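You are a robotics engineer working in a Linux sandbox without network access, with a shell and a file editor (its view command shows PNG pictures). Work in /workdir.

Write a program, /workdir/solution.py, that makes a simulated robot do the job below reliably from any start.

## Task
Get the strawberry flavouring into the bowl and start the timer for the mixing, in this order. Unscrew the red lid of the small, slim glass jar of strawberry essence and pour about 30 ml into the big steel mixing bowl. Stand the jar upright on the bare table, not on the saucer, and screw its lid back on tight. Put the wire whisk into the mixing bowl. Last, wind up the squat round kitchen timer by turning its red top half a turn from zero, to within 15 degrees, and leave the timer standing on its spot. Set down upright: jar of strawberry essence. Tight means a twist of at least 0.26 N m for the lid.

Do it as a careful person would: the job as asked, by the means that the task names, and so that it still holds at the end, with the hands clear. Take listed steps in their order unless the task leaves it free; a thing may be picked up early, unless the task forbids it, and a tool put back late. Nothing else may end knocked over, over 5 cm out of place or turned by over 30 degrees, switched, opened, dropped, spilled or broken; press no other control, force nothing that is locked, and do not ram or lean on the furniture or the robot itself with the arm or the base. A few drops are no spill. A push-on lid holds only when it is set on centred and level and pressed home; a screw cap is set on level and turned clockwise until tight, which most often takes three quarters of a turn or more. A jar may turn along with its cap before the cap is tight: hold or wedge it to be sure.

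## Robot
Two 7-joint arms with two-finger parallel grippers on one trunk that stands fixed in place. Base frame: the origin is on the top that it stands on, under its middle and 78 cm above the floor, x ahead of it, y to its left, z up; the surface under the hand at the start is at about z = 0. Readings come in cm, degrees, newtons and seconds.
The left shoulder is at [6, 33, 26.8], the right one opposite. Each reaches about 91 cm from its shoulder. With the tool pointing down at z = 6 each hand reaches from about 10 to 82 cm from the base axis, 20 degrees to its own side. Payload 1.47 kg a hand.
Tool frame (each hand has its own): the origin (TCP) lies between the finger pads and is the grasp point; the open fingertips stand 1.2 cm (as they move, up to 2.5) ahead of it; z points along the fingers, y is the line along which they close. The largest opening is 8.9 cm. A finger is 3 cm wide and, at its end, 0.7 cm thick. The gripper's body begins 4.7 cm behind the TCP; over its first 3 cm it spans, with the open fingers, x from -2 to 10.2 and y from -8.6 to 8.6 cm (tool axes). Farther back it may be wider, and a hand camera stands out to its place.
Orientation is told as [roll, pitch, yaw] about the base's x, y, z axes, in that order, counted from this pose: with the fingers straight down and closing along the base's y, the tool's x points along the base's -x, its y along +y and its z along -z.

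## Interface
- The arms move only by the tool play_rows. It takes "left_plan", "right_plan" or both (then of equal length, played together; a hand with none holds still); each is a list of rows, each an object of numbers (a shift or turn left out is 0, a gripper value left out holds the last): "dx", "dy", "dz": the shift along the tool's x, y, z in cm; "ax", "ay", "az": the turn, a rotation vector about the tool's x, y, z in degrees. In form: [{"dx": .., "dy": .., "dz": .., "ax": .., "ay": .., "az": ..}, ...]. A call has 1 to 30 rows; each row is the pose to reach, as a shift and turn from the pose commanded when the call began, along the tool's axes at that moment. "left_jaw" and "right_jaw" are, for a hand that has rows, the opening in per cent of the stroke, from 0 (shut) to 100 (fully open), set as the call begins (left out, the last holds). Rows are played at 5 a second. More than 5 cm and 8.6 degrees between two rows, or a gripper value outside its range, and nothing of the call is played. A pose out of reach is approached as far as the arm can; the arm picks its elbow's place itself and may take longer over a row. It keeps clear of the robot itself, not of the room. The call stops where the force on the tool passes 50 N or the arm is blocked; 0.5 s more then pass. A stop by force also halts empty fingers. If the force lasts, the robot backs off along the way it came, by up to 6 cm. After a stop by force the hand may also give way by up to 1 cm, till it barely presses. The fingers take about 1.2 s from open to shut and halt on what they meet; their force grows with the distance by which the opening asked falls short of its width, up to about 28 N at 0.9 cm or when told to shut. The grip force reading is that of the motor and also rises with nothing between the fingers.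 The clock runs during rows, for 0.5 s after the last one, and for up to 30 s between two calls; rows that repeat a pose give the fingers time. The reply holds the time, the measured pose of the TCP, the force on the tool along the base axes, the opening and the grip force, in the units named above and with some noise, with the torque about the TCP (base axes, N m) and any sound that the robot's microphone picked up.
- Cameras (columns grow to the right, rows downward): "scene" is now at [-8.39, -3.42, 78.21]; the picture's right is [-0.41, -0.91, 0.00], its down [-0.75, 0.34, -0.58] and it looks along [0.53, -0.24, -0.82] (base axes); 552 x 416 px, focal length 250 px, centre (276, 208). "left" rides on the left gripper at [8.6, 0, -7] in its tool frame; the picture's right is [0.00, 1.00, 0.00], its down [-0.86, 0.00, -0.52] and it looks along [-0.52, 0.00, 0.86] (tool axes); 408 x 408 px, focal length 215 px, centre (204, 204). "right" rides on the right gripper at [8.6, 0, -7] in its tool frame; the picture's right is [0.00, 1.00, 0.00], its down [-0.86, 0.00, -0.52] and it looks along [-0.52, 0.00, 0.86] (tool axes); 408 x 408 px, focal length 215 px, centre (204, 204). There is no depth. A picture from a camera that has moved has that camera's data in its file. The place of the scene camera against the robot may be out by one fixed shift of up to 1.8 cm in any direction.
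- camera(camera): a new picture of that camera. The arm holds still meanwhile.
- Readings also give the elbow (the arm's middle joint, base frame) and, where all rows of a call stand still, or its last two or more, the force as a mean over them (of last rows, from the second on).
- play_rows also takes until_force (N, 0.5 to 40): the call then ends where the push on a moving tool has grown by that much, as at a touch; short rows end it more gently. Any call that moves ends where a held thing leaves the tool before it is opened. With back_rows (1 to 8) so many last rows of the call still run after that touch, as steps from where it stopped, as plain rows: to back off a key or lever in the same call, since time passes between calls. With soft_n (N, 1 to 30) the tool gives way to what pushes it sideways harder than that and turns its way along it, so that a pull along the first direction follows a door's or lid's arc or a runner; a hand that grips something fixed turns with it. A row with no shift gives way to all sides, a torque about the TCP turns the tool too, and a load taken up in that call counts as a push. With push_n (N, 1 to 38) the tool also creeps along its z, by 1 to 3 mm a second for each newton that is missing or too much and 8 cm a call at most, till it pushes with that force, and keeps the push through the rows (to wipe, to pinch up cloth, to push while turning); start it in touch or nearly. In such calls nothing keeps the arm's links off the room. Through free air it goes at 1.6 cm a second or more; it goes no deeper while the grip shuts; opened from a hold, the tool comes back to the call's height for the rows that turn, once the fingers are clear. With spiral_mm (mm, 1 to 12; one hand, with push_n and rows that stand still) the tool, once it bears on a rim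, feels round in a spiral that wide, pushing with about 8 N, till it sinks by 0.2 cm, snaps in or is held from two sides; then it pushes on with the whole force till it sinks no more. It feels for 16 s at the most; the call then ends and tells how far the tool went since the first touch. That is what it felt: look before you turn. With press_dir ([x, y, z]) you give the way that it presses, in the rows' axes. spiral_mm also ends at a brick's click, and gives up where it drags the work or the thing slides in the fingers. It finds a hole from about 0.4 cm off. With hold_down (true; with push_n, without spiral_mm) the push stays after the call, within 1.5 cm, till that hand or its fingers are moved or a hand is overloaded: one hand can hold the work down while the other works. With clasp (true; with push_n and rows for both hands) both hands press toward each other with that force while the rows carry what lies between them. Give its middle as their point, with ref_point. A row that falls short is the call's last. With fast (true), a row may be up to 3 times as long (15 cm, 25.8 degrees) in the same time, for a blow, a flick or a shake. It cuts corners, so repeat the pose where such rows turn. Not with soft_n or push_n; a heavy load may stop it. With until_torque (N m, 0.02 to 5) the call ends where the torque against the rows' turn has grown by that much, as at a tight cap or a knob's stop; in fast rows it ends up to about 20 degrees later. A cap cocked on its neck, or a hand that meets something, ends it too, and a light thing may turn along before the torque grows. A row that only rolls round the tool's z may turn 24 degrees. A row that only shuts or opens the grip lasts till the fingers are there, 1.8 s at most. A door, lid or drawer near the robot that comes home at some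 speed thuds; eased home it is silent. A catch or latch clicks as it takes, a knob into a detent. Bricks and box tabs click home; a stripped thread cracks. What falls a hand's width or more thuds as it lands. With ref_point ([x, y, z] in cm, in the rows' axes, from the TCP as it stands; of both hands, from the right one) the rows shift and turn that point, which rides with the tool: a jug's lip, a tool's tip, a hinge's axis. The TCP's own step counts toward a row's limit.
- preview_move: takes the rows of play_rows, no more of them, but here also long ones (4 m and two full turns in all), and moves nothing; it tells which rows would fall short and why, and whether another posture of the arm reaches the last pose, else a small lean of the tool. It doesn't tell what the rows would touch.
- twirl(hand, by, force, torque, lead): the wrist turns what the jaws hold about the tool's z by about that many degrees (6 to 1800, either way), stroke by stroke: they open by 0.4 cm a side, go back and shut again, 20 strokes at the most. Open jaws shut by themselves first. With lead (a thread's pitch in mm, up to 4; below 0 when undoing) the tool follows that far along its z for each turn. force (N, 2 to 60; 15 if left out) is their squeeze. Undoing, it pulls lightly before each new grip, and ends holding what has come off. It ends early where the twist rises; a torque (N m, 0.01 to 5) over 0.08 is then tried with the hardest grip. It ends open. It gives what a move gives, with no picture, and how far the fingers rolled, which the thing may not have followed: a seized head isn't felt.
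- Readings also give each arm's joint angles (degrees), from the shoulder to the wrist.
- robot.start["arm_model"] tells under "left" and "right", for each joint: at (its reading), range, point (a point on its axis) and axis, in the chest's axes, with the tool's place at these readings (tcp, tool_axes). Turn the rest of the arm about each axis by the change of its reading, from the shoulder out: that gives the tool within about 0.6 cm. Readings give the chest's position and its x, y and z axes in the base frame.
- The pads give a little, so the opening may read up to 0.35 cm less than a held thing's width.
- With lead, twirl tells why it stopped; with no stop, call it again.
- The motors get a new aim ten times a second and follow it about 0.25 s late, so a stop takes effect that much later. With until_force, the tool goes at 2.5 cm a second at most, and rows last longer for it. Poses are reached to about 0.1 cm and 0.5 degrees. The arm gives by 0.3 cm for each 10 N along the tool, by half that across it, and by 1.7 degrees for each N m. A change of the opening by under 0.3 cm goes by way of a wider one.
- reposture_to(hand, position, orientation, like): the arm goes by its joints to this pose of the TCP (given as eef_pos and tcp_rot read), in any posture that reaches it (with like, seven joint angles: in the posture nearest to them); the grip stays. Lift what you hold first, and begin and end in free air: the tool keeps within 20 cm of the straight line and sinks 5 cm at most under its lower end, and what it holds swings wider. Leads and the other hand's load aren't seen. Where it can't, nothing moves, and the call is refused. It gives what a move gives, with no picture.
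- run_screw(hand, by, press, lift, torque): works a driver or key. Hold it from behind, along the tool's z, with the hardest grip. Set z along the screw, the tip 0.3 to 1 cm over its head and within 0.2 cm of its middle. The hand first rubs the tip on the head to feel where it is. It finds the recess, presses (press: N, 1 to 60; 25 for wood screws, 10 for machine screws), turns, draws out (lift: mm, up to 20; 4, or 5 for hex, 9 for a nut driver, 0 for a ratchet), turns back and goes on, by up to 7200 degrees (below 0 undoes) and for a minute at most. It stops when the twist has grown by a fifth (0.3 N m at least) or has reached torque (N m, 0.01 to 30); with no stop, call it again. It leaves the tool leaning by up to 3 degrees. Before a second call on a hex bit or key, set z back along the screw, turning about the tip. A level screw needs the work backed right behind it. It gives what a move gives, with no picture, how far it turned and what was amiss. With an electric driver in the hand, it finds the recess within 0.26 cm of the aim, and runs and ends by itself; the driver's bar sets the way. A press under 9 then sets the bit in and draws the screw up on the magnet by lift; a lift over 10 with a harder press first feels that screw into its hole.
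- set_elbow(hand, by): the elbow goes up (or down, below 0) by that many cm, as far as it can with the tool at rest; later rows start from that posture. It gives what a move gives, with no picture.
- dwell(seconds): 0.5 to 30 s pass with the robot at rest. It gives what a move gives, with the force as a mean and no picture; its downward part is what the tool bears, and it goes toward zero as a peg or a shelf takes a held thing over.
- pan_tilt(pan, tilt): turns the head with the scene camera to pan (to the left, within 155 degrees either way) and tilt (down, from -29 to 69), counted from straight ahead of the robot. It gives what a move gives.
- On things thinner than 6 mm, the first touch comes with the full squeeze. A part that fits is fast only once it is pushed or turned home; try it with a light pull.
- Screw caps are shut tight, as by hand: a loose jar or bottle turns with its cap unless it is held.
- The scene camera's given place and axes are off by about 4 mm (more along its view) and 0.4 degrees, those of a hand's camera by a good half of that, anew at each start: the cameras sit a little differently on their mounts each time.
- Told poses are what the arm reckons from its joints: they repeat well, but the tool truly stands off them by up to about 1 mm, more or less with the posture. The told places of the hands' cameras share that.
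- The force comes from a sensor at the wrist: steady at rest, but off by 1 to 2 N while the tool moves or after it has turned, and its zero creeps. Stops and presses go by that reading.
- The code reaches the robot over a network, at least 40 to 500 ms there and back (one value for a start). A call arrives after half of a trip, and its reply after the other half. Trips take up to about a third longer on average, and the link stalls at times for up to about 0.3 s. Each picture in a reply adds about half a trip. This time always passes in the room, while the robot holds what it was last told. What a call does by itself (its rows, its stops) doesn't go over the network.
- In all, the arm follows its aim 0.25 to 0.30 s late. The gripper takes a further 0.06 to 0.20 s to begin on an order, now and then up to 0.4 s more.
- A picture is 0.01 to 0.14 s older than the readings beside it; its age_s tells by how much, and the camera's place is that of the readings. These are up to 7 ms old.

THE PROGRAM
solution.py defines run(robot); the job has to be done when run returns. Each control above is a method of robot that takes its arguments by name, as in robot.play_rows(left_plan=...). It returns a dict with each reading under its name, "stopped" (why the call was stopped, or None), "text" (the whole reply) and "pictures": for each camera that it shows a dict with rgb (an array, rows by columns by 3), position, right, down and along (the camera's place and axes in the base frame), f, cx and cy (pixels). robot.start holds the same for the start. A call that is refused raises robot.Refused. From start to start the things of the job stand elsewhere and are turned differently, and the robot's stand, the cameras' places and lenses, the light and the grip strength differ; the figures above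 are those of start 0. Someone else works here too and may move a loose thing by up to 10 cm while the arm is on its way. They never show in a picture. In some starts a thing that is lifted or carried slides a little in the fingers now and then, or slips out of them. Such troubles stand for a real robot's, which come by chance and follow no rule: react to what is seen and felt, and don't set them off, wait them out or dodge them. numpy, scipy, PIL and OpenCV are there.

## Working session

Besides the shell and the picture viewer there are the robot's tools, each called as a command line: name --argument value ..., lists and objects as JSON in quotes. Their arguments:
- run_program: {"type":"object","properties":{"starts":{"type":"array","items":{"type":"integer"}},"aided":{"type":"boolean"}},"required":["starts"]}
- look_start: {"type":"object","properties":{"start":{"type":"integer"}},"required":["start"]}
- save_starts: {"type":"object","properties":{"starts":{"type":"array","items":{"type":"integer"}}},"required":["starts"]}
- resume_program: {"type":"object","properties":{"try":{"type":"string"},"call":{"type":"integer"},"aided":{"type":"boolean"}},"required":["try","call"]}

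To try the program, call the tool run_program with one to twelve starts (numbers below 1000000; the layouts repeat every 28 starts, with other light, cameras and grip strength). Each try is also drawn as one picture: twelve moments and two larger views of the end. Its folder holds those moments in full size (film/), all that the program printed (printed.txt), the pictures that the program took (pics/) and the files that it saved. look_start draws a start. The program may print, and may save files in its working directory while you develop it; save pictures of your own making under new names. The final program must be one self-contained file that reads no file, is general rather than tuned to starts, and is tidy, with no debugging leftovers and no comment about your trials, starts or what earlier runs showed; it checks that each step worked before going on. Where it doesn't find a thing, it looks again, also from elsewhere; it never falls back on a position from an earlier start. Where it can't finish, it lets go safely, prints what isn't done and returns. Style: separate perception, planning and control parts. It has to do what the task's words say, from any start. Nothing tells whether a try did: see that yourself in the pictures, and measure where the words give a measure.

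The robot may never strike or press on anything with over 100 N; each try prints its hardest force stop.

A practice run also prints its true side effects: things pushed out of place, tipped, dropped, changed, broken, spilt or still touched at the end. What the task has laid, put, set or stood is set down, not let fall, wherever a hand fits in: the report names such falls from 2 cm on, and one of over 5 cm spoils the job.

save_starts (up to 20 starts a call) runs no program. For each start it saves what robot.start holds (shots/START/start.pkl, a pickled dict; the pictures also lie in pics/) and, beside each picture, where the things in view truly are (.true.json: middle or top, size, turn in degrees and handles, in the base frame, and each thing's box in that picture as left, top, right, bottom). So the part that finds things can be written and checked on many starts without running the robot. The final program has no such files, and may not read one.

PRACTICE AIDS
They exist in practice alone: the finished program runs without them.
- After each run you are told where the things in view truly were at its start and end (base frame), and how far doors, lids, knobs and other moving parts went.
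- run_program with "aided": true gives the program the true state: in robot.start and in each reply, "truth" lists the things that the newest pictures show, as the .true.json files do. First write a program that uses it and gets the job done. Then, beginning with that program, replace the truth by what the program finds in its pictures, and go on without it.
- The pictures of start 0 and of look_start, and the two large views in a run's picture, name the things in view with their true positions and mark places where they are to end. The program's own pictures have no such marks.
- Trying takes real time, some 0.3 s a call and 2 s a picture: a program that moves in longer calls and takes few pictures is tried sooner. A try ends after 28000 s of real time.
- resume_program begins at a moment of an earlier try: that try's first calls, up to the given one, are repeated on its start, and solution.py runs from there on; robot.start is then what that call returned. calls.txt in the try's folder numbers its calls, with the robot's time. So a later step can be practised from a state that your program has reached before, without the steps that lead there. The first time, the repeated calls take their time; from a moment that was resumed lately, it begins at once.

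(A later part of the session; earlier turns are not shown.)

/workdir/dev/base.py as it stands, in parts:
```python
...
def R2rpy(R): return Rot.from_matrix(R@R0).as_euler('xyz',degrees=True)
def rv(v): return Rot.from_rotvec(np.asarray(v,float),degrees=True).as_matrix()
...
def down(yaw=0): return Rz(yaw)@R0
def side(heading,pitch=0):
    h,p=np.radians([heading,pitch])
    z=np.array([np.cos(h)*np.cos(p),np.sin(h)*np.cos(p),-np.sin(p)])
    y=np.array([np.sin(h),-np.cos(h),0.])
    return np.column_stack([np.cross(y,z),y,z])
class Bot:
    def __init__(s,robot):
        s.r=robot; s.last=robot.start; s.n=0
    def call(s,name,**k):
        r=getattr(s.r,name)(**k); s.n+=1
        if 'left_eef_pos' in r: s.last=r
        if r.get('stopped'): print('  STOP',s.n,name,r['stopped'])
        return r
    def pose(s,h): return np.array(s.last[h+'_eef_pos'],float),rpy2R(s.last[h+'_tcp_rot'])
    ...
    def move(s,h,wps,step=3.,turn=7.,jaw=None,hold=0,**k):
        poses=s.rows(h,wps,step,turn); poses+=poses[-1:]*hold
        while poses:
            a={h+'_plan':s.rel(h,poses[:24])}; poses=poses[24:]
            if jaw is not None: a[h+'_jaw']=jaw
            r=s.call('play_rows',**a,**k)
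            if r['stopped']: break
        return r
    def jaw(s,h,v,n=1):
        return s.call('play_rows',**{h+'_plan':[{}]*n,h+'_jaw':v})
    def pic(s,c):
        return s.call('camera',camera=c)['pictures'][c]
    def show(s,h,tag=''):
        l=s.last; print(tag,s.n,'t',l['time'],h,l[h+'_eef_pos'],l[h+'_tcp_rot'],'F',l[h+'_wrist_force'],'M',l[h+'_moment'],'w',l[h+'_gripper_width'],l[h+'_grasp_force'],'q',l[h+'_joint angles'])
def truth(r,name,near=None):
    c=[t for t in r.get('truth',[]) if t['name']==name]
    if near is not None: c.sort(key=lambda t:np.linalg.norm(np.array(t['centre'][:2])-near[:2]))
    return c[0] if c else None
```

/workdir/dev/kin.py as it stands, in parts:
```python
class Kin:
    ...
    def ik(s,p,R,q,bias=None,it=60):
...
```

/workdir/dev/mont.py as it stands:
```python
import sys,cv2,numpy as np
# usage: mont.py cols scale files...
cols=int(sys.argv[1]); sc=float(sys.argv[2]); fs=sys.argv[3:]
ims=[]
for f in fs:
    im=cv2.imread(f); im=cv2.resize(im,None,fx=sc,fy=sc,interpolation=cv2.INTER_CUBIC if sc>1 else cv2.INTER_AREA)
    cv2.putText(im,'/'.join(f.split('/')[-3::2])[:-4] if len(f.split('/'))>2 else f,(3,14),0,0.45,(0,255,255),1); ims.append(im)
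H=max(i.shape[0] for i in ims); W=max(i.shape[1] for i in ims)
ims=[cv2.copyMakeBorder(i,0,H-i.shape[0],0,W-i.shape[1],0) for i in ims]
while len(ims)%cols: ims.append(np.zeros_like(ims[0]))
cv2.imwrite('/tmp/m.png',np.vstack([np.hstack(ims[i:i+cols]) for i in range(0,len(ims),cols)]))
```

run_program --starts '[0]' --aided true

```text
start 0: the program ran to its end; ended at 53 s after 79 calls; force stops 0; side effects: none; picture: runs/004_start0/film.png
truly, at the start (base frame, cm): jar of strawberry essence middle [30.0, -24.1, 5.6], turned -90.0 degrees; steel mixing bowl middle [54.0, -16.1, 6.3], turned -90.0 degrees; work table top [32.0, 25.0, 0.0], turned -90.0 degrees; whisk middle [55.0, 11.1, 2.7], turned 0.0 degrees; dial middle [13.1, -4.0, 4.8], turned to 0.0 degrees (shut 0.0, open 355.0); lid middle [30.0, -24.1, 10.1], turned -90.0 degrees; lid middle [70.5, 16.9, 26.8], turned -90.0 degrees; rose middle [39.8, -36.2, 4.0], turned -90.0 degrees; leafy cutting middle [39.9, -39.3, 4.3], turned -90.0 degrees; sieve middle [36.6, 24.5, 2.7], turned -146.0 degrees; saucer middle [30.0, -24.1, 1.0], turned -90.0 degrees; glass plate middle [41.2, 26.3, 1.1], turned -90.0 degrees
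truly, at the end (base frame, cm): jar of strawberry essence middle [30.0, -24.1, 5.6], turned -90.0 degrees; steel mixing bowl middle [54.0, -16.1, 6.3], turned -90.0 degrees; work table top [32.0, 25.0, 0.0], turned -90.0 degrees; whisk middle [55.0, 11.1, 2.7], turned 0.0 degrees; dial middle [13.1, -4.0, 4.8], turned to 0.0 degrees (shut 0.0, open 355.0); lid middle [30.0, -24.1, 10.1], turned -90.0 degrees; kitchen timer middle [13.1, -4.0, 1.7], turned 97.0 degrees; saucer middle [30.0, -24.1, 1.0], turned -90.0 degrees; rose middle [39.8, -36.2, 4.0], turned -90.0 degrees; leafy cutting middle [39.9, -39.3, 4.3], turned -90.0 degrees; small glass middle [40.0, -37.0, 2.3], turned -90.0 degrees; sieve middle [36.6, 24.5, 2.7], turned -146.0 degrees; glass plate middle [41.2, 26.3, 1.1], turned -90.0 degrees
truly, parts that move: dial turns from 0 (shut) to 355 (open) degrees: 0 at the start, 0 to 0 on the way, 0 at the end
0098624626
time: 41.5
left_eef_pos: [27.97, -8.03, 22.0]
left_tcp_rot: [-0.5, 79.8, 59.4]
left_wrist_force: [1.5, 2.7, -2.3]
left_moment: [-0.37, 0.21, 0.02]
left_gripper_width: 8.88
left_grasp_force: 0.0
left_joint angles: [86.2, 11.2, -56.1, 137.1, 89.9, 88.9, -143.4]
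left_elbow: [10.92, 24.7, 55.0]
right_ee
 22 t 41.5 left [27.97, -8.03, 22.0] [-0.5, 79.8, 59.4] F [1.5, 2.7, -2.3] M [-0.37, 0.21, 0.02] w 8.88 0.0 q [86.2, 11.2, -56.1, 137.1, 89.9, 88.9, -143.4]
pitch 0 28 t 46.3 left [28.13, -7.96, 21.95] [127.1, 89.6, -172.5] F [2.4, 3.2, -2.1] M [-0.28, 0.15, -0.08] w 4.23 0.0 q [78.8, 20.3, -51.7, 137.0, 97.6, 104.2, -148.8]
0 90 every row is in reach
0 60 every row is in reach
0 30 every row is in reach
0 0 every row is in reach
0 -30 every row is in reach
0 -60 every row is in reach
0 -90 every row is in reach
0 -120 every row is in reach
0 -150 every row is in reach
0 -180 every row is in reach
0 -210 every row is in reach
0 -240 every row is in reach
pitch 8 41 t 48.2 left [27.96, -8.0, 22.04] [-1.4, 81.9, 58.6] F [2.0, 2.5, -2.6] M [-0.39, 0.23, -0.07] w 4.23 0.0 q [84.3, 12.8, -54.8, 137.2, 91.5, 91.9, -144.8]
8 90 every row is in reach
8 60 every row is in reach
8 30 every row is in reach
8 0 every row is in reach
8 -30 every row is in reach
8 -60 every row is in reach
8 -90 every row is in reach
8 -120 every row is in reach
8 -150 every row is in reach
8 -180 every row is in reach
8 -210 every row is in reach
8 -240 every row is in reach
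pitch 15 54 t 49.9 left [28.01, -8.0, 22.04] [-0.5, 75.1, 59.3] F [1.8, 2.3, -2.7] M [-0.43, 0.26, -0.05] w 4.23 0.0 q [88.1, 6.7, -55.9, 137.1, 85.7, 81.3, -140.2]
15 90 every row is in reach
15 60 every row is in reach
15 30 every row is in reach
15 0 every row is in reach
15 -30 every row is in reach
15 -60 every row is in reach
15 -90 every row is in reach
15 -120 every row is in reach
15 -150 every row is in reach
15 -180 every row is in reach
15 -210 every row is in reach
15 -240 every row is in reach
pitch 22 67 t 51.9 left [27.92, -7.98, 21.98] [0.4, 68.0, 60.2] F [1.3, 2.2, -2.6] M [-0.43, 0.25, 0.0] w 4.23 0.0 q [90.8, 0.5, -54.9, 137.0, 79.0, 70.6, -134.2]
22 90 every row is in reach
22 60 every row is in reach
22 30 every row is in reach
22 0 every row is in reach
22 -30 every row is in reach
22 -60 every row is in reach
22 -90 every row is in reach
22 -120 every row is in reach
22 -150 every row is in reach
22 -180 every row is in reach
22 -210 every row is in reach
22 -240 every row is in reach
```

```bash
cd /workdir; cut -c1-230 $(ls -d runs/* | tail -1)/printed.txt
```

```text
  STOP 3 play_rows stopped in row 15 (right hand): the force on the tool changed by as much as was asked; the commanded pose now lies on the row's line, as far along as the tool got
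touch 100 3 t 8.6 right [30.0, -4.96, 1.24] [0.0, 0.0, 0.0] F [-0.1, 0.1, 0.3] M [-0.04, -0.03, 0.0] w 8.88 0.2 q [74.8, 9.5, -23.6, 149.8, 10.4, 21.7, -138.1]
  STOP 6 play_rows stopped in row 9 (right hand): the force on the tool changed by as much as was asked; the commanded pose now lies on the row's line, as far along as the tool got
touch 70 6 t 13.4 right [29.98, -4.92, 2.07] [0.1, 0.0, 0.0] F [0.0, 0.0, 0.8] M [-0.04, 0.0, 0.01] w 6.21 0.6 q [74.7, 7.7, -23.9, 149.9, 8.0, 23.2, -136.3]
  STOP 9 play_rows stopped in row 8 (right hand): the force on the tool changed by as much as was asked; the commanded pose now lies on the row's line, as far along as the tool got
touch 50 9 t 19.4 right [29.92, -5.02, 2.39] [-0.2, 0.0, -0.1] F [-0.5, -0.9, 1.9] M [0.03, -0.01, -0.01] w 4.41 0.1 q [74.3, 6.9, -23.7, 150.0, 6.5, 24.0, -135.2]
  STOP 12 play_rows stopped in row 7 (right hand): the force on the tool changed by as much as was asked; the commanded pose now lies on the row's line, as far along as the tool got
touch 44 12 t 23.6 right [30.04, -5.03, 2.46] [0.2, -0.1, 0.0] F [-0.2, 0.0, 0.7] M [-0.01, -0.02, -0.01] w 3.87 0.3 q [73.6, 6.7, -23.2, 150.2, 6.6, 23.6, -135.4]
  STOP 15 play_rows stopped in row 7 (right hand): the force on the tool changed by as much as was asked; the commanded pose now lies on the row's line, as far along as the tool got
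touch 25 15 t 27.8 right [30.0, -4.95, 2.53] [-0.3, 0.0, -0.1] F [-0.1, -0.2, 0.6] M [-0.02, -0.01, 0.0] w 2.19 0.0 q [73.2, 6.7, -22.8, 149.7, 6.0, 24.4, -134.8]
  STOP 18 play_rows stopped in row 7 (right hand): the force on the tool changed by as much as was asked; the commanded pose now lies on the row's line, as far along as the tool got
touch 0 18 t 32.1 right [30.05, -5.04, 2.46] [0.3, 0.3, 0.0] F [-0.2, -0.3, 0.6] M [-0.01, 0.0, 0.0] w 0.0 22.4 q [72.3, 6.7, -22.0, 150.0, 7.3, 23.8, -136.2]
[  90.7   12.9  -61.   137.2   91.    90.9 -143.5] 0.00042799420098624626
time: 41.5
left_eef_pos: [27.97, -8.03, 22.0]
left_tcp_rot: [-0.5, 79.8, 59.4]
left_wrist_force: [1.5, 2.7, -2.3]
left_moment: [-0.37, 0.21, 0.02]
left_gripper_width: 8.88
left_grasp_force: 0.0
left_joint angles: [86.2, 11.2, -56.1, 137.1, 89.9, 88.9, -143.4]
left_elbow: [10.92, 24.7, 55.0]
right_ee
 22 t 41.5 left [27.97, -8.03, 22.0] [-0.5, 79.8, 59.4] F [1.5, 2.7, -2.3] M [-0.37, 0.21, 0.02] w 8.88 0.0 q [86.2, 11.2, -56.1, 137.1, 89.9, 88.9, -143.4]
pitch 0 28 t 46.3 left [28.13, -7.96, 21.95] [127.1, 89.6, -172.5] F [2.4, 3.2, -2.1] M [-0.28, 0.15, -0.08] w 4.23 0.0 q [78.8, 20.3, -51.7, 137.0, 97.6, 104.2, -148.8]
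0 90 every row is in reach
0 60 every row is in reach
0 30 every row is in reach
0 0 every row is in reach
0 -30 every row is in reach
0 -60 every row is in reach
0 -90 every row is in reach
0 -120 every row is in reach
0 -150 every row is in reach
0 -180 every row is in reach
0 -210 every row is in reach
0 -240 every row is in reach
pitch 8 41 t 48.2 left [27.96, -8.0, 22.04] [-1.4, 81.9, 58.6] F [2.0, 2.5, -2.6] M [-0.39, 0.23, -0.07] w 4.23 0.0 q [84.3, 12.8, -54.8, 137.2, 91.5, 91.9, -144.8]
8 90 every row is in reach
8 60 every row is in reach
8 30 every row is in reach
8 0 every row is in reach
8 -30 every row is in reach
8 -60 every row is in reach
8 -90 every row is in reach
8 -120 every row is in reach
8 -150 every row is in reach
8 -180 every row is in reach
8 -210 every row is in reach
8 -240 every row is in reach
pitch 15 54 t 49.9 left [28.01, -8.0, 22.04] [-0.5, 75.1, 59.3] F [1.8, 2.3, -2.7] M [-0.43, 0.26, -0.05] w 4.23 0.0 q [88.1, 6.7, -55.9, 137.1, 85.7, 81.3, -140.2]
15 90 every row is in reach
15 60 every row is in reach
15 30 every row is in reach
15 0 every row is in reach
15 -30 every row is in reach
15 -60 every row is in reach
15 -90 every row is in reach
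15 -120 every row is in reach
15 -150 every row is in reach
15 -180 every row is in reach
15 -210 every row is in reach
15 -240 every row is in reach
pitch 22 67 t 51.9 left [27.92, -7.98, 21.98] [0.4, 68.0, 60.2] F [1.3, 2.2, -2.6] M [-0.43, 0.25, 0.0] w 4.23 0.0 q [90.8, 0.5, -54.9, 137.0, 79.0, 70.6, -134.2]
22 90 every row is in reach
22 60 every row is in reach
22 30 every row is in reach
22 0 every row is in reach
22 -30 every row is in reach
22 -60 every row is in reach
22 -90 every row is in reach
22 -120 every row is in reach
22 -150 every row is in reach
22 -180 every row is in reach
22 -210 every row is in reach
22 -240 every row is in reach
```

```bash
cd /workdir; python3 dev/mont.py 3 1.2 $(ls runs/004_start0/pics/*.png | grep -v 000_); ls runs/004_start0/film; python3 -c "
import cv2;print(cv2.imread('runs/004_start0/film.png').shape)"
```

```text
00_0s.png
01_5s.png
02_11s.png
03_17s.png
04_24s.png
05_29s.png
06_29s.png
07_35s.png
08_41s.png
09_45s.png
10_50s.png
11_53s.png
(1000, 1280, 3)
```

View /tmp/m.png

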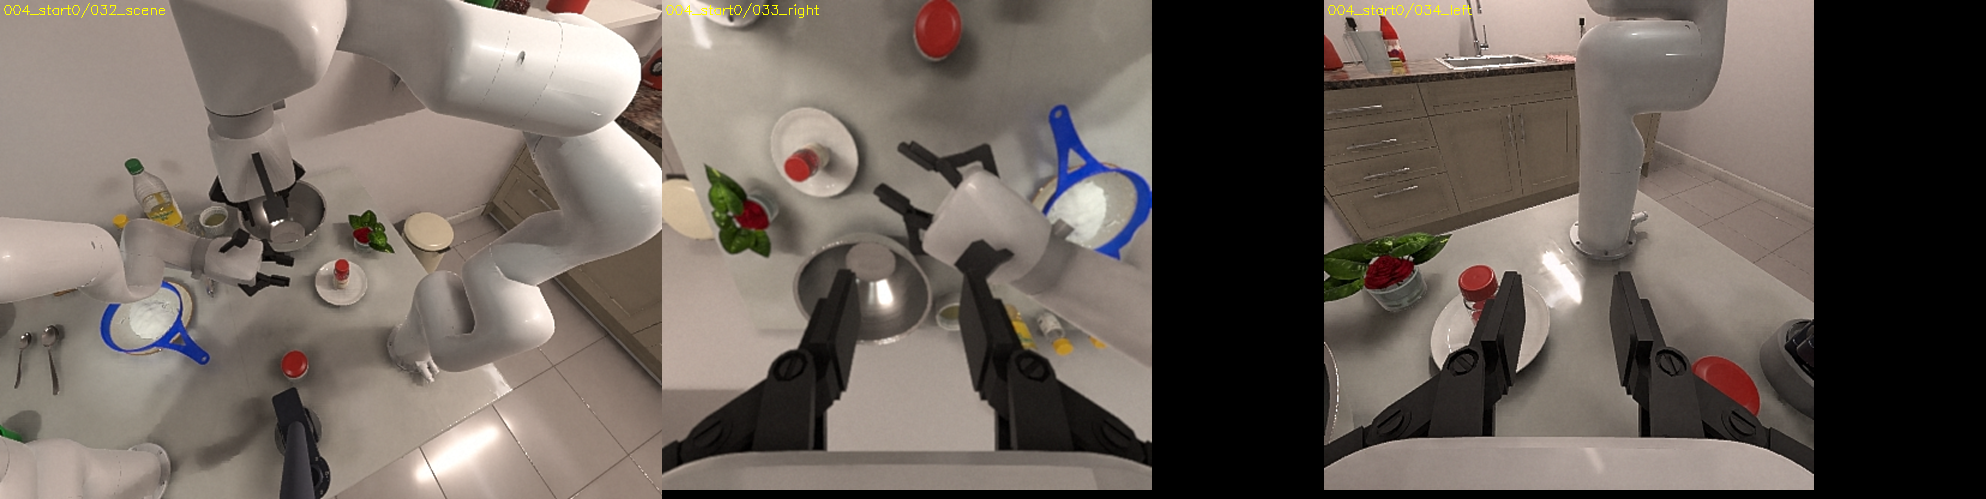

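View /workdir/runs/004_start0/film.png

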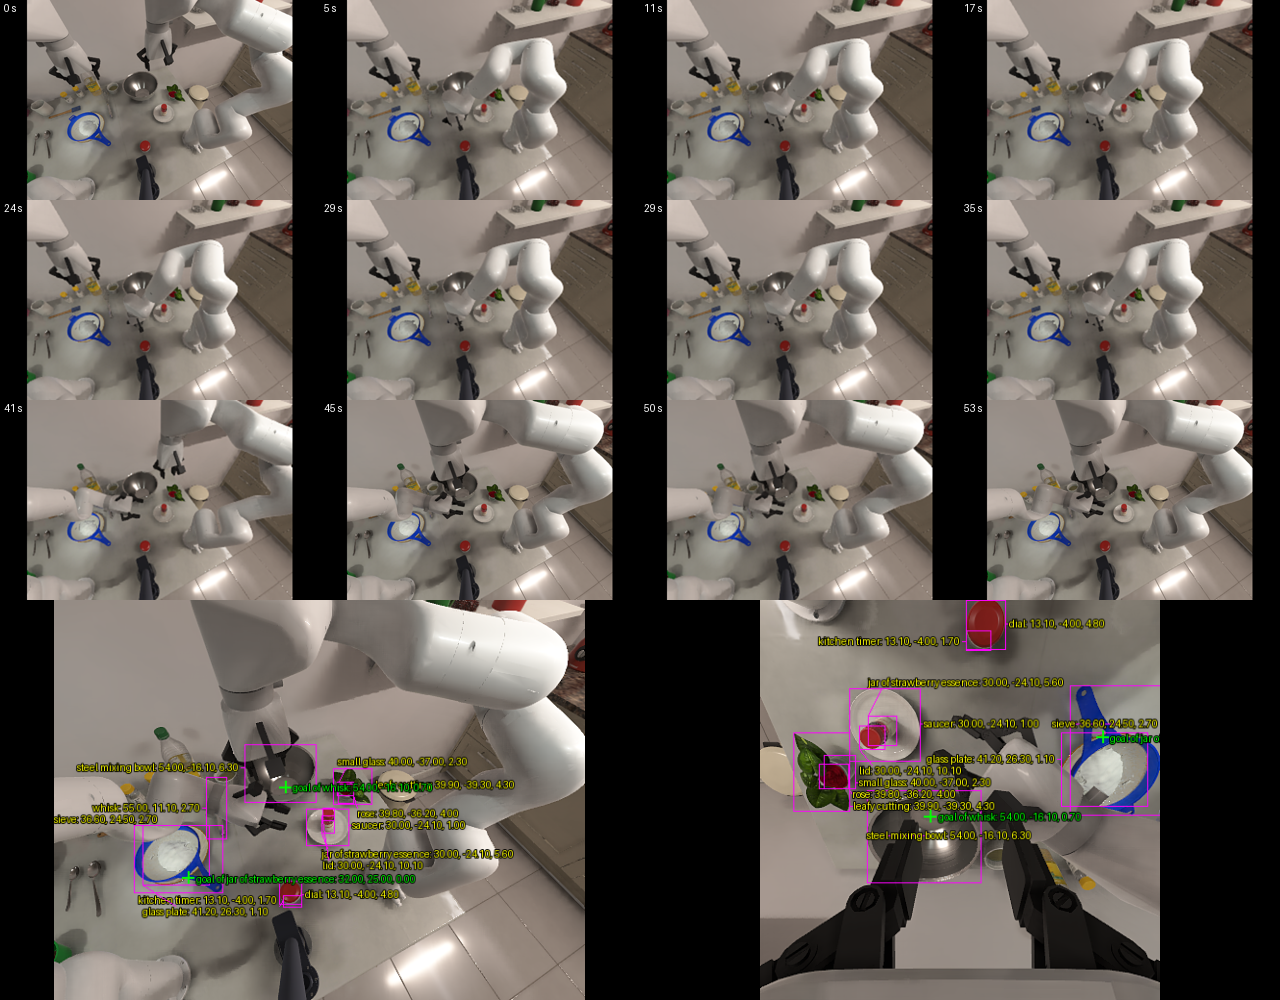

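```bash
cd /workdir; python3 - <<'E'
s=open('dev/base.py').read()
s=s.replace("class Bot:","_f=None\ndef log(*a):\n    global _f\n    if _f is None: _f=open('log.txt','w')\n    print(*a,file=_f,flush=True)\nclass Bot:")
s=s.replace("print('  STOP',s.n,name,r['stopped'])","log('  STOP',s.n,name,r['stopped'][:110])\n        x=[l for l in r['text'].split('\\n') if not l.startswith(('time','left_','right_','chest','head','taken')) and 'joints allow' not in l and not l.startswith('stopped')]\n        if x: log('  TEXT',s.n,name,x)")
s=s.replace("l=s.last; print(","l=s.last; log(")
open('dev/base.py','w').write(s)
E
cat > dev/x3.py <<'E'
def run(robot):
    np.set_printoptions(precision=2,suppress=True,linewidth=200)
    b=Bot(robot)
    K={h:Kin(robot.start['arm_model'][h],np.array(robot.start['chest position'])) for h in('left','right')}
    jar=np.array(truth(robot.start,'jar of strawberry essence')['centre'])
    S=np.array([27,-9,0.]); H=-130; PI=12
    def weigh(h,tag):
        r=b.call('dwell',seconds=1); log(tag,r['time'],r[h+'_mean force'],r[h+'_moment'])
    b.move('right',[([jar[0],jar[1],20],down(0)),([jar[0],jar[1],11.9],down(0))],jaw=70,hold=2); b.show('right'); b.pic('right')
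    weigh('right','empty')
    b.jaw('right',0); b.show('right','grip')
    b.move('right',[([jar[0],jar[1],16],None)],step=1); weigh('right','lifted'); weigh('right','lifted'); b.pic('right')
    b.move('right',[([S[0],S[1],16],down(0)),([S[0],S[1],12.3],None)],step=2);weigh('right','moved')
    b.move('right',[([S[0],S[1],10],None)],step=0.2,until_force=3); b.show('right','set'); weigh('right','set')
    b.jaw('right',70);weigh('right','open')
    b.move('right',[([S[0],S[1],20],None),([S[0],S[1]-12,30],None)])
    Q=side(H,PI); G=S+[0,0,4.5]-0.8*Q[:,2]
    P=G-6*Q[:,2]+[0,0,14]
    q,e=K['left'].ik(P,Q,[60,30,-30,140,100,90,-160]); log(q,e)
    b.call('reposture_to',hand='left',position=list(P),orientation=list(R2rpy(Q)),like=list(q)); b.show('left')
    b.pic('left')
    b.move('left',[(G-6*Q[:,2]+[0,0,2],Q)],step=2,jaw=80,until_force=8); b.show('left');b.pic('left')
    b.move('left',[(G,Q)],step=1,until_force=8,hold=2); b.show('left');b.pic('left')
    b.jaw('left',0); b.show('left','grip'); b.pic('left'); b.pic('right')
    b.move('right',[([S[0],S[1],22],down(H+180))],jaw=60); b.pic('right'); b.pic('left')
    b.move('right',[([S[0],S[1],11.3],down(H+180))],step=1,until_force=5,hold=2); b.show('right'); b.pic('right'); b.pic('left'); b.pic('scene')
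E
cat dev/base.py dev/kin.py dev/x3.py > solution.py; cat > dev/last.sh <<'E'
ls -d /workdir/runs/* | sort | tail -1
E
chmod +x dev/last.sh
```

```text
(no output)
```

run_program --starts '[0]' --aided true

```text
start 0: the program ran to its end; ended at 47 s after 31 calls; force stops 0; side effects: essence jar is still touched; picture: runs/005_start0/film.png
truly, at the start (base frame, cm): jar of strawberry essence middle [30.0, -24.1, 5.6], turned -90.0 degrees; steel mixing bowl middle [54.0, -16.1, 6.3], turned -90.0 degrees; work table top [32.0, 25.0, 0.0], turned -90.0 degrees; whisk middle [55.0, 11.1, 2.7], turned 0.0 degrees; dial middle [13.1, -4.0, 4.8], turned to 0.0 degrees (shut 0.0, open 355.0); lid middle [30.0, -24.1, 10.1], turned -90.0 degrees; lid middle [70.5, 16.9, 26.8], turned -90.0 degrees; rose middle [39.8, -36.2, 4.0], turned -90.0 degrees; leafy cutting middle [39.9, -39.3, 4.3], turned -90.0 degrees; sieve middle [36.6, 24.5, 2.7], turned -146.0 degrees; saucer middle [30.0, -24.1, 1.0], turned -90.0 degrees; glass plate middle [41.2, 26.3, 1.1], turned -90.0 degrees
truly, at the end (base frame, cm): jar of strawberry essence middle [27.1, -8.9, 5.0], turned -90.0 degrees; steel mixing bowl middle [54.0, -16.1, 6.3], turned -90.0 degrees; work table top [32.0, 25.0, 0.0], turned -90.0 degrees; whisk middle [55.0, 11.1, 2.7], turned 0.0 degrees; dial middle [13.1, -4.0, 4.8], turned to 0.0 degrees (shut 0.0, open 355.0); lid middle [27.1, -8.9, 9.5], turned -90.0 degrees; kitchen timer middle [13.1, -4.0, 1.7], turned 97.0 degrees; saucer middle [30.0, -24.1, 1.0], turned -90.0 degrees; rose middle [39.8, -36.2, 4.0], turned -90.0 degrees; small glass middle [40.0, -37.0, 2.3], turned -90.0 degrees; leafy cutting middle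 [39.9, -39.3, 4.3], turned -90.0 degrees; sieve middle [36.6, 24.5, 2.7], turned -146.0 degrees; glass plate middle [41.2, 26.3, 1.1], turned -90.0 degrees; dish of oil middle [67.0, 3.9, 2.3], turned -90.0 degrees
truly, parts that move: dial turns from 0 (shut) to 355 (open) degrees: 0 at the start, 0 to 0 on the way, 0 at the end
```

```bash
cd /workdir; D=$(dev/last.sh); cut -c1-230 $D/log.txt; python3 dev/mont.py 4 1 $(ls $D/pics/*.png | grep -v 000_)
```

```text
 1 t 3.2 right [29.98, -24.12, 11.93] [0.0, 0.0, 0.0] F [-0.2, -0.2, 0.0] M [0.04, -0.03, 0.0] w 6.21 0.2 q [58.6, -44.6, -42.0, 165.4, -34.5, 56.1, -133.1]
empty 4.9 [-0.1, -0.14, 0.03] [0.01, 0.01, 0.01]
grip 4 t 6.3 right [29.99, -24.11, 11.95] [0.0, 0.0, 0.0] F [-0.3, -0.1, 0.3] M [0.03, -0.01, 0.0] w 3.93 27.6 q [58.6, -44.6, -42.0, 165.4, -34.5, 56.1, -133.1]
lifted 9.6 [-0.18, -0.16, -2.0] [0.01, -0.01, 0.0]
lifted 11.1 [-0.15, -0.12, -2.04] [0.02, -0.03, 0.0]
moved 15.4 [-0.12, -0.01, -1.96] [-0.01, -0.03, 0.0]
  STOP 11 play_rows stopped in row 8 (right hand): the force on the tool changed by as much as was asked; the commanded pose now l
set 11 t 17.5 right [27.06, -8.99, 11.32] [0.0, 0.0, 0.0] F [0.0, 0.1, -1.7] M [-0.02, 0.0, 0.0] w 3.93 27.8 q [78.6, -21.4, -31.3, 156.1, -15.9, 43.5, -119.1]
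set 19.1 [0.04, 0.09, -1.87] [-0.03, -0.01, 0.0]
open 21.9 [0.05, 0.1, 0.12] [-0.02, -0.01, 0.0]
[  58.17   19.68  -36.62  125.88   76.38   99.34 -146.49] 0.004224060607837459
 16 t 26.7 left [31.29, -3.91, 19.88] [-1.0, 78.0, 49.0] F [1.8, 2.2, -2.1] M [-0.31, 0.25, 0.01] w 8.88 0.1 q [54.7, 18.9, -32.7, 125.9, 75.6, 98.1, -146.5]
 18 t 32.2 left [31.2, -3.88, 7.9] [1.2, 78.1, 51.1] F [-0.1, 0.0, -0.3] M [-0.03, 0.02, 0.02] w 7.08 0.1 q [50.5, 37.9, -27.7, 121.8, 80.9, 98.7, -159.8]
 20 t 36.1 left [27.59, -8.43, 4.68] [1.1, 78.1, 51.0] F [0.2, -0.1, 0.1] M [0.01, -0.01, -0.02] w 7.08 0.0 q [55.1, 41.3, -23.5, 122.0, 88.3, 94.1, -161.5]
grip 22 t 38.4 left [27.55, -8.41, 4.7] [-1.2, 78.0, 48.8] F [0.2, 0.0, 0.1] M [0.0, 0.02, 0.0] w 4.2 27.1 q [55.1, 41.1, -23.4, 122.3, 88.3, 93.9, -161.9]
 28 t 46.4 right [26.99, -9.05, 11.31] [0.0, -0.1, 50.0] F [-0.3, 0.0, 0.1] M [0.01, -0.04, 0.01] w 5.31 0.1 q [93.2, -26.2, -46.4, 155.7, -26.3, 46.0, -161.2]
```

View /tmp/m.png

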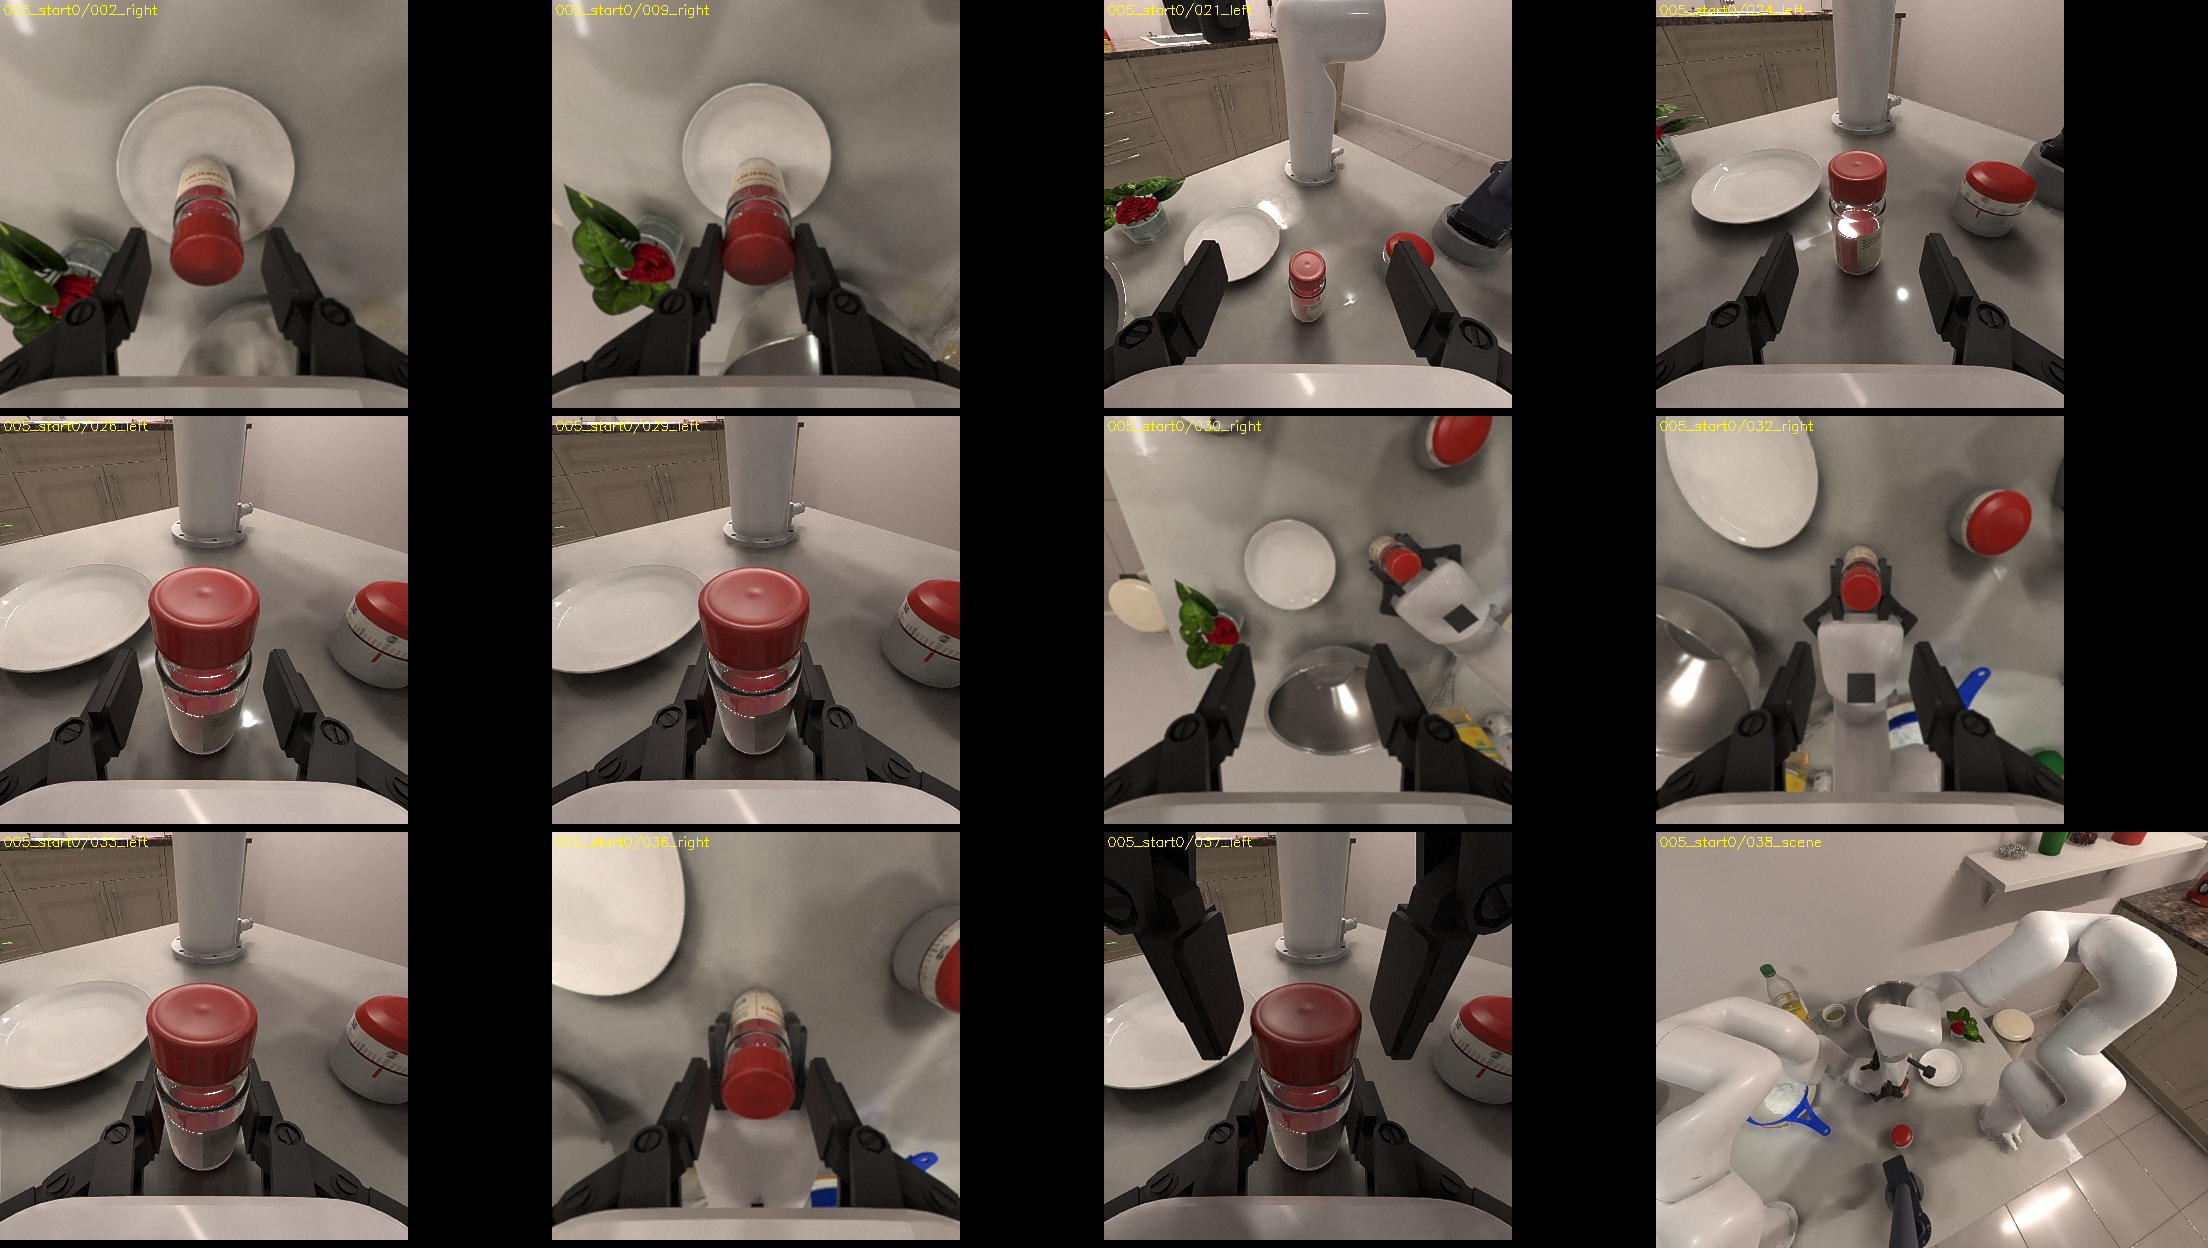

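```bash
cd /workdir; cat > dev/x4.py <<'E'
def run(robot):
    np.set_printoptions(precision=2,suppress=True,linewidth=200)
    b=Bot(robot)
    S=np.array([27.05,-8.95,11.3])
    for psi in (25,0,-20,-40,-60,-90,-130):
        r=b.move('right',[(S,down(psi))],turn=4,until_force=3); b.show('right','psi %d'%psi); log(r['left_wrist_force'])
        if psi==-40: b.pic('left')
        if r['stopped']: break
    b.move('right',[(S,down(-40)),(S,down(20))],hold=2); b.show('right')
    r=b.call('twirl',hand='right',by=-90,force=40,lead=-3); log(r['text'][:400]); b.show('right'); b.show('left'); b.pic('left')
    log(truth(b.last,'lid',S), truth(b.last,'jar of strawberry essence'))
    r=b.call('twirl',hand='right',by=-540,force=25,lead=-3); log(r['text'][:400]); b.show('right'); b.show('left'); b.pic('left')
    log(truth(b.last,'lid',S), truth(b.last,'jar of strawberry essence'))
E
cat dev/base.py dev/kin.py dev/x4.py > solution.py
```

```text
(no output)
```

resume_program --try "005_start0" --call 31 --aided true

```text
start 0: the program ran to its end; ended at 118 s after 10 calls; force stops 0; side effects: essence jar is still touched; essence jar/cap is still touched; picture: runs/006_start0/film.png
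truly, at the start (base frame, cm): jar of strawberry essence middle [30.0, -24.1, 5.6], turned -90.0 degrees; steel mixing bowl middle [54.0, -16.1, 6.3], turned -90.0 degrees; work table top [32.0, 25.0, 0.0], turned -90.0 degrees; whisk middle [55.0, 11.1, 2.7], turned 0.0 degrees; dial middle [13.1, -4.0, 4.8], turned to 0.0 degrees (shut 0.0, open 355.0); lid middle [30.0, -24.1, 10.1], turned -90.0 degrees; lid middle [70.5, 16.9, 26.8], turned -90.0 degrees; rose middle [39.8, -36.2, 4.0], turned -90.0 degrees; leafy cutting middle [39.9, -39.3, 4.3], turned -90.0 degrees; sieve middle [36.6, 24.5, 2.7], turned -146.0 degrees; saucer middle [30.0, -24.1, 1.0], turned -90.0 degrees; glass plate middle [41.2, 26.3, 1.1], turned -90.0 degrees
truly, at the end (base frame, cm): jar of strawberry essence middle [27.3, -8.9, 5.0], turned -90.0 degrees; steel mixing bowl middle [54.0, -16.1, 6.3], turned -90.0 degrees; work table top [32.0, 25.0, 0.0], turned -90.0 degrees; whisk middle [55.0, 11.1, 2.7], turned 0.0 degrees; dial middle [13.1, -4.0, 4.8], turned to 0.0 degrees (shut 0.0, open 355.0); lid middle [27.4, -8.9, 10.3], turned -160.0 degrees; kitchen timer middle [13.1, -4.0, 1.7], turned 97.0 degrees; saucer middle [30.0, -24.1, 1.0], turned -90.0 degrees; rose middle [39.8, -36.2, 4.0], turned -90.0 degrees; small glass middle [40.0, -37.0, 2.3], turned -90.0 degrees; leafy cutting middle [39.9, -39.3, 4.3], turned -90.0 degrees; sieve middle [36.6, 24.5, 2.7], turned -146.0 degrees; glass plate middle [41.2, 26.3, 1.1], turned -90.0 degrees; dish of oil middle [67.0, 3.9, 2.3], turned -90.0 degrees
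truly, parts that move: dial turns from 0 (shut) to 355 (open) degrees: 0 at the start, 0 to 0 on the way, 0 at the end
```

```bash
cd /workdir; D=$(dev/last.sh); cut -c1-330 $D/log.txt; ls $D/pics; python3 dev/mont.py 4 1 $(ls $D/pics/*.png | grep -v 000_)
```

```text
psi 25 1 t 48.8 right [27.1, -8.96, 11.31] [0.0, -0.1, 24.6] F [0.0, -0.3, 0.1] M [0.02, 0.03, -0.01] w 5.31 0.0 q [89.5, -24.3, -42.5, 155.7, -23.2, 45.0, -138.2]
[0.1, -0.1, 0.0]
psi 0 2 t 50.8 right [27.06, -8.93, 11.3] [0.0, -0.1, 0.5] F [0.3, -0.2, 0.1] M [0.02, 0.05, 0.02] w 5.31 0.1 q [84.7, -22.6, -37.4, 155.9, -19.7, 44.2, -116.6]
[0.2, -0.1, 0.4]
psi -20 3 t 52.6 right [26.89, -8.94, 11.22] [-0.2, -0.2, -20.1] F [-2.0, 0.7, -0.7] M [-0.05, -0.05, 0.12] w 5.31 0.0 q [80.6, -21.6, -32.9, 156.2, -17.2, 43.6, -97.7]
[2.0, -1.2, -0.1]
  STOP 4 play_rows stopped in row 3 (right hand): the force on the tool changed by as much as was asked (hand on the other arm); 
psi -40 4 t 53.8 right [26.81, -8.83, 11.25] [-0.5, 0.0, -24.2] F [-1.4, 0.0, 0.0] M [0.01, -0.04, 0.08] w 5.31 0.0 q [79.9, -21.1, -31.9, 155.8, -16.1, 44.0, -94.3]
[1.1, 0.2, -0.3]
 6 t 57.4 right [27.12, -8.98, 11.29] [0.1, 0.0, 19.8] F [-0.3, 0.4, -0.3] M [-0.03, -0.07, 0.0] w 5.31 0.0 q [87.2, -23.5, -40.3, 155.8, -21.5, 44.6, -134.8]
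  TEXT 7 twirl ['fingers rolled: -90.0', 'strokes: 3']
time: 81.2
left_eef_pos: [27.79, -8.43, 4.74]
left_tcp_rot: [2.1, 78.0, 51.7]
left_wrist_force: [0.2, 0.1, 0.4]
left_mean force: [0.06, 0.33, 0.26]
left_moment: [0.01, -0.06, 0.04]
left_gripper_width: 4.2
left_grasp_force: 27.2
left_joint angles: [54.8, 41.5, -23.4, 121.4, 87.7, 94.2, -161.0]
left_elbow: [20.99, 15.41, 45.51]
right_eef_pos: [27.32, -8.95, 11.42]
right_tcp_rot: [-0.4, -0.3, 49.6]
r
 7 t 81.2 right [27.32, -8.95, 11.42] [-0.4, -0.3, 49.6] F [-1.0, 0.9, 0.0] M [-0.09, -0.21, -0.01] w 5.76 0.1 q [92.9, -25.6, -46.1, 155.2, -26.2, 46.0, -161.0]
 7 t 81.2 left [27.79, -8.43, 4.74] [2.1, 78.0, 51.7] F [0.2, 0.1, 0.4] M [0.01, -0.06, 0.04] w 4.2 27.2 q [54.8, 41.5, -23.4, 121.4, 87.7, 94.2, -161.0]
{'name': 'lid', 'centre': [27.4, -9.0, 9.6], 'size': [3.9, 3.9, 1.8], 'yaw': 1.0, 'tilt': 1, 'foot_top_z': [8.6, 10.5]} {'name': 'jar of strawberry essence', 'centre': [27.3, -9.0, 5.0], 'size': [4.3, 4.3, 10.0], 'yaw': -90.0, 'tilt': 1, 'foot_top_z': [0.0, 10.0]}
  STOP 9 twirl it has come off its thread and is still held
  TEXT 9 twirl ['fingers rolled: -200.0', 'strokes: 3']
time: 117.7
left_eef_pos: [27.78, -8.43, 4.74]
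left_tcp_rot: [1.4, 78.3, 50.9]
left_wrist_force: [0.2, 0.0, -0.2]
left_moment: [-0.02, 0.02, -0.03]
left_gripper_width: 4.2
left_grasp_force: 27.1
left_joint angles: [54.6, 41.7, -23.3, 121.3, 87.8, 94.5, -161.3]
left_elbow: [21.13, 15.41, 45.52]
right_eef_pos: [27.41, -8.9, 12.16]
right_tcp_rot: [0.0, -0.9, 69.2]
right_wrist_force: [-1.1, 1.0, -0.1]
 9 t 117.7 right [27.41, -8.9, 12.16] [0.0, -0.9, 69.2] F [-1.1, 1.0, -0.1] M [-0.07, -0.23, -0.02] w 3.87 28.1 q [104.8, -34.9, -57.8, 153.9, -37.5, 52.0, -172.1]
 9 t 117.7 left [27.78, -8.43, 4.74] [1.4, 78.3, 50.9] F [0.2, 0.0, -0.2] M [-0.02, 0.02, -0.03] w 4.2 27.1 q [54.6, 41.7, -23.3, 121.3, 87.8, 94.5, -161.3]
{'name': 'lid', 'centre': [27.4, -8.9, 10.3], 'size': [3.9, 3.9, 1.8], 'yaw': -160.0, 'tilt': 1, 'foot_top_z': [9.4, 11.2]} {'name': 'jar of strawberry essence', 'centre': [27.3, -8.9, 5.0], 'size': [4.3, 4.3, 10.0], 'yaw': -90.0, 'tilt': 1, 'foot_top_z': [0.0, 10.0]}
039_scene.json
039_scene.png
045_left.json
045_left.png
049_left.json
049_left.png
052_left.json
052_left.png
```

View /tmp/m.png

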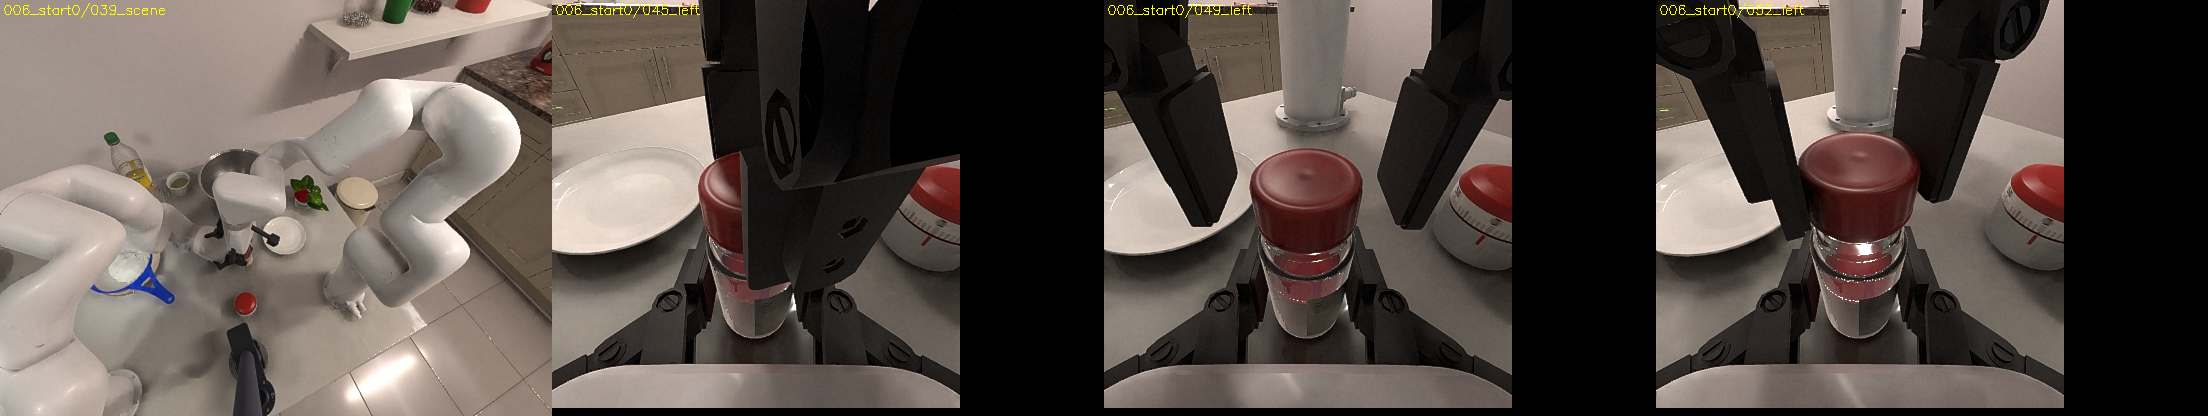

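```bash
cd /workdir; cat > dev/x5.py <<'E'
def run(robot):
    np.set_printoptions(precision=2,suppress=True,linewidth=200)
    b=Bot(robot)
    K={h:Kin(robot.start['arm_model'][h],np.array(robot.start['chest position'])) for h in('left','right')}
    def weigh(h,tag):
        r=b.call('dwell',seconds=1); log(tag,b.n,r['time'],r[h+'_mean force'],r[h+'_moment'])
    pR,QR=b.pose('right'); pL,QL=b.pose('left'); log('R',pR,R2rpy(QR),'L',pL,R2rpy(QL))
    b.move('right',[(pR+[0,0,1.5],None)],step=1); b.pic('left')
    b.move('right',[(pR+[0,0,12],None),([22,-22,30],down(20))]); b.pic('left')
    weigh('left','table')
    b.move('left',[(pL+[0,0,2],None)],step=1); weigh('left','air')
    bowl=np.array([54,-16.1,0])
    H=-75; Q=side(H,12); hd=np.array([np.cos(np.radians(H)),np.sin(np.radians(H)),0]); lf=np.cross([0,0,1],hd)
    lip_t=QL.T@(np.array([27.35,-8.9,10.0])-pL)+np.array([0,-1.6,0]); log('lip',lip_t, Q[:,1]@lf)
    tgt=bowl-2*lf+[0,0,19]
    def pose(t):
        Qt=rv(-hd*t)@Q; return tgt+[0,0,max(0,(60-t)/60*5)]-Qt@lip_t,Qt
    b.move('left',[(pL+[0,0,16],None),pose(0)],step=2,turn=4); b.show('left'); weigh('left','ready'); b.pic('left')
    t0=0
    for t in (45,0,60,65,70,73,76,0):
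        b.move('left',[pose(x) for x in np.linspace(t0,t,max(2,int(abs(t-t0)/5)+1))[1:]],turn=5.1); t0=t
        b.show('left','tilt %d'%t); weigh('left','w'); weigh('left','w')
        if t>50 : b.pic('left')
    b.pic('left'); b.pic('scene'); log(truth(b.last,'jar of strawberry essence'), truth(b.last,'steel mixing bowl'))
E
cat dev/base.py dev/kin.py dev/x5.py > solution.py; tail -3 runs/006_start0/calls.txt
```

```text
39 81.3 s camera
40 117.7 s twirl
41 117.8 s camera
```

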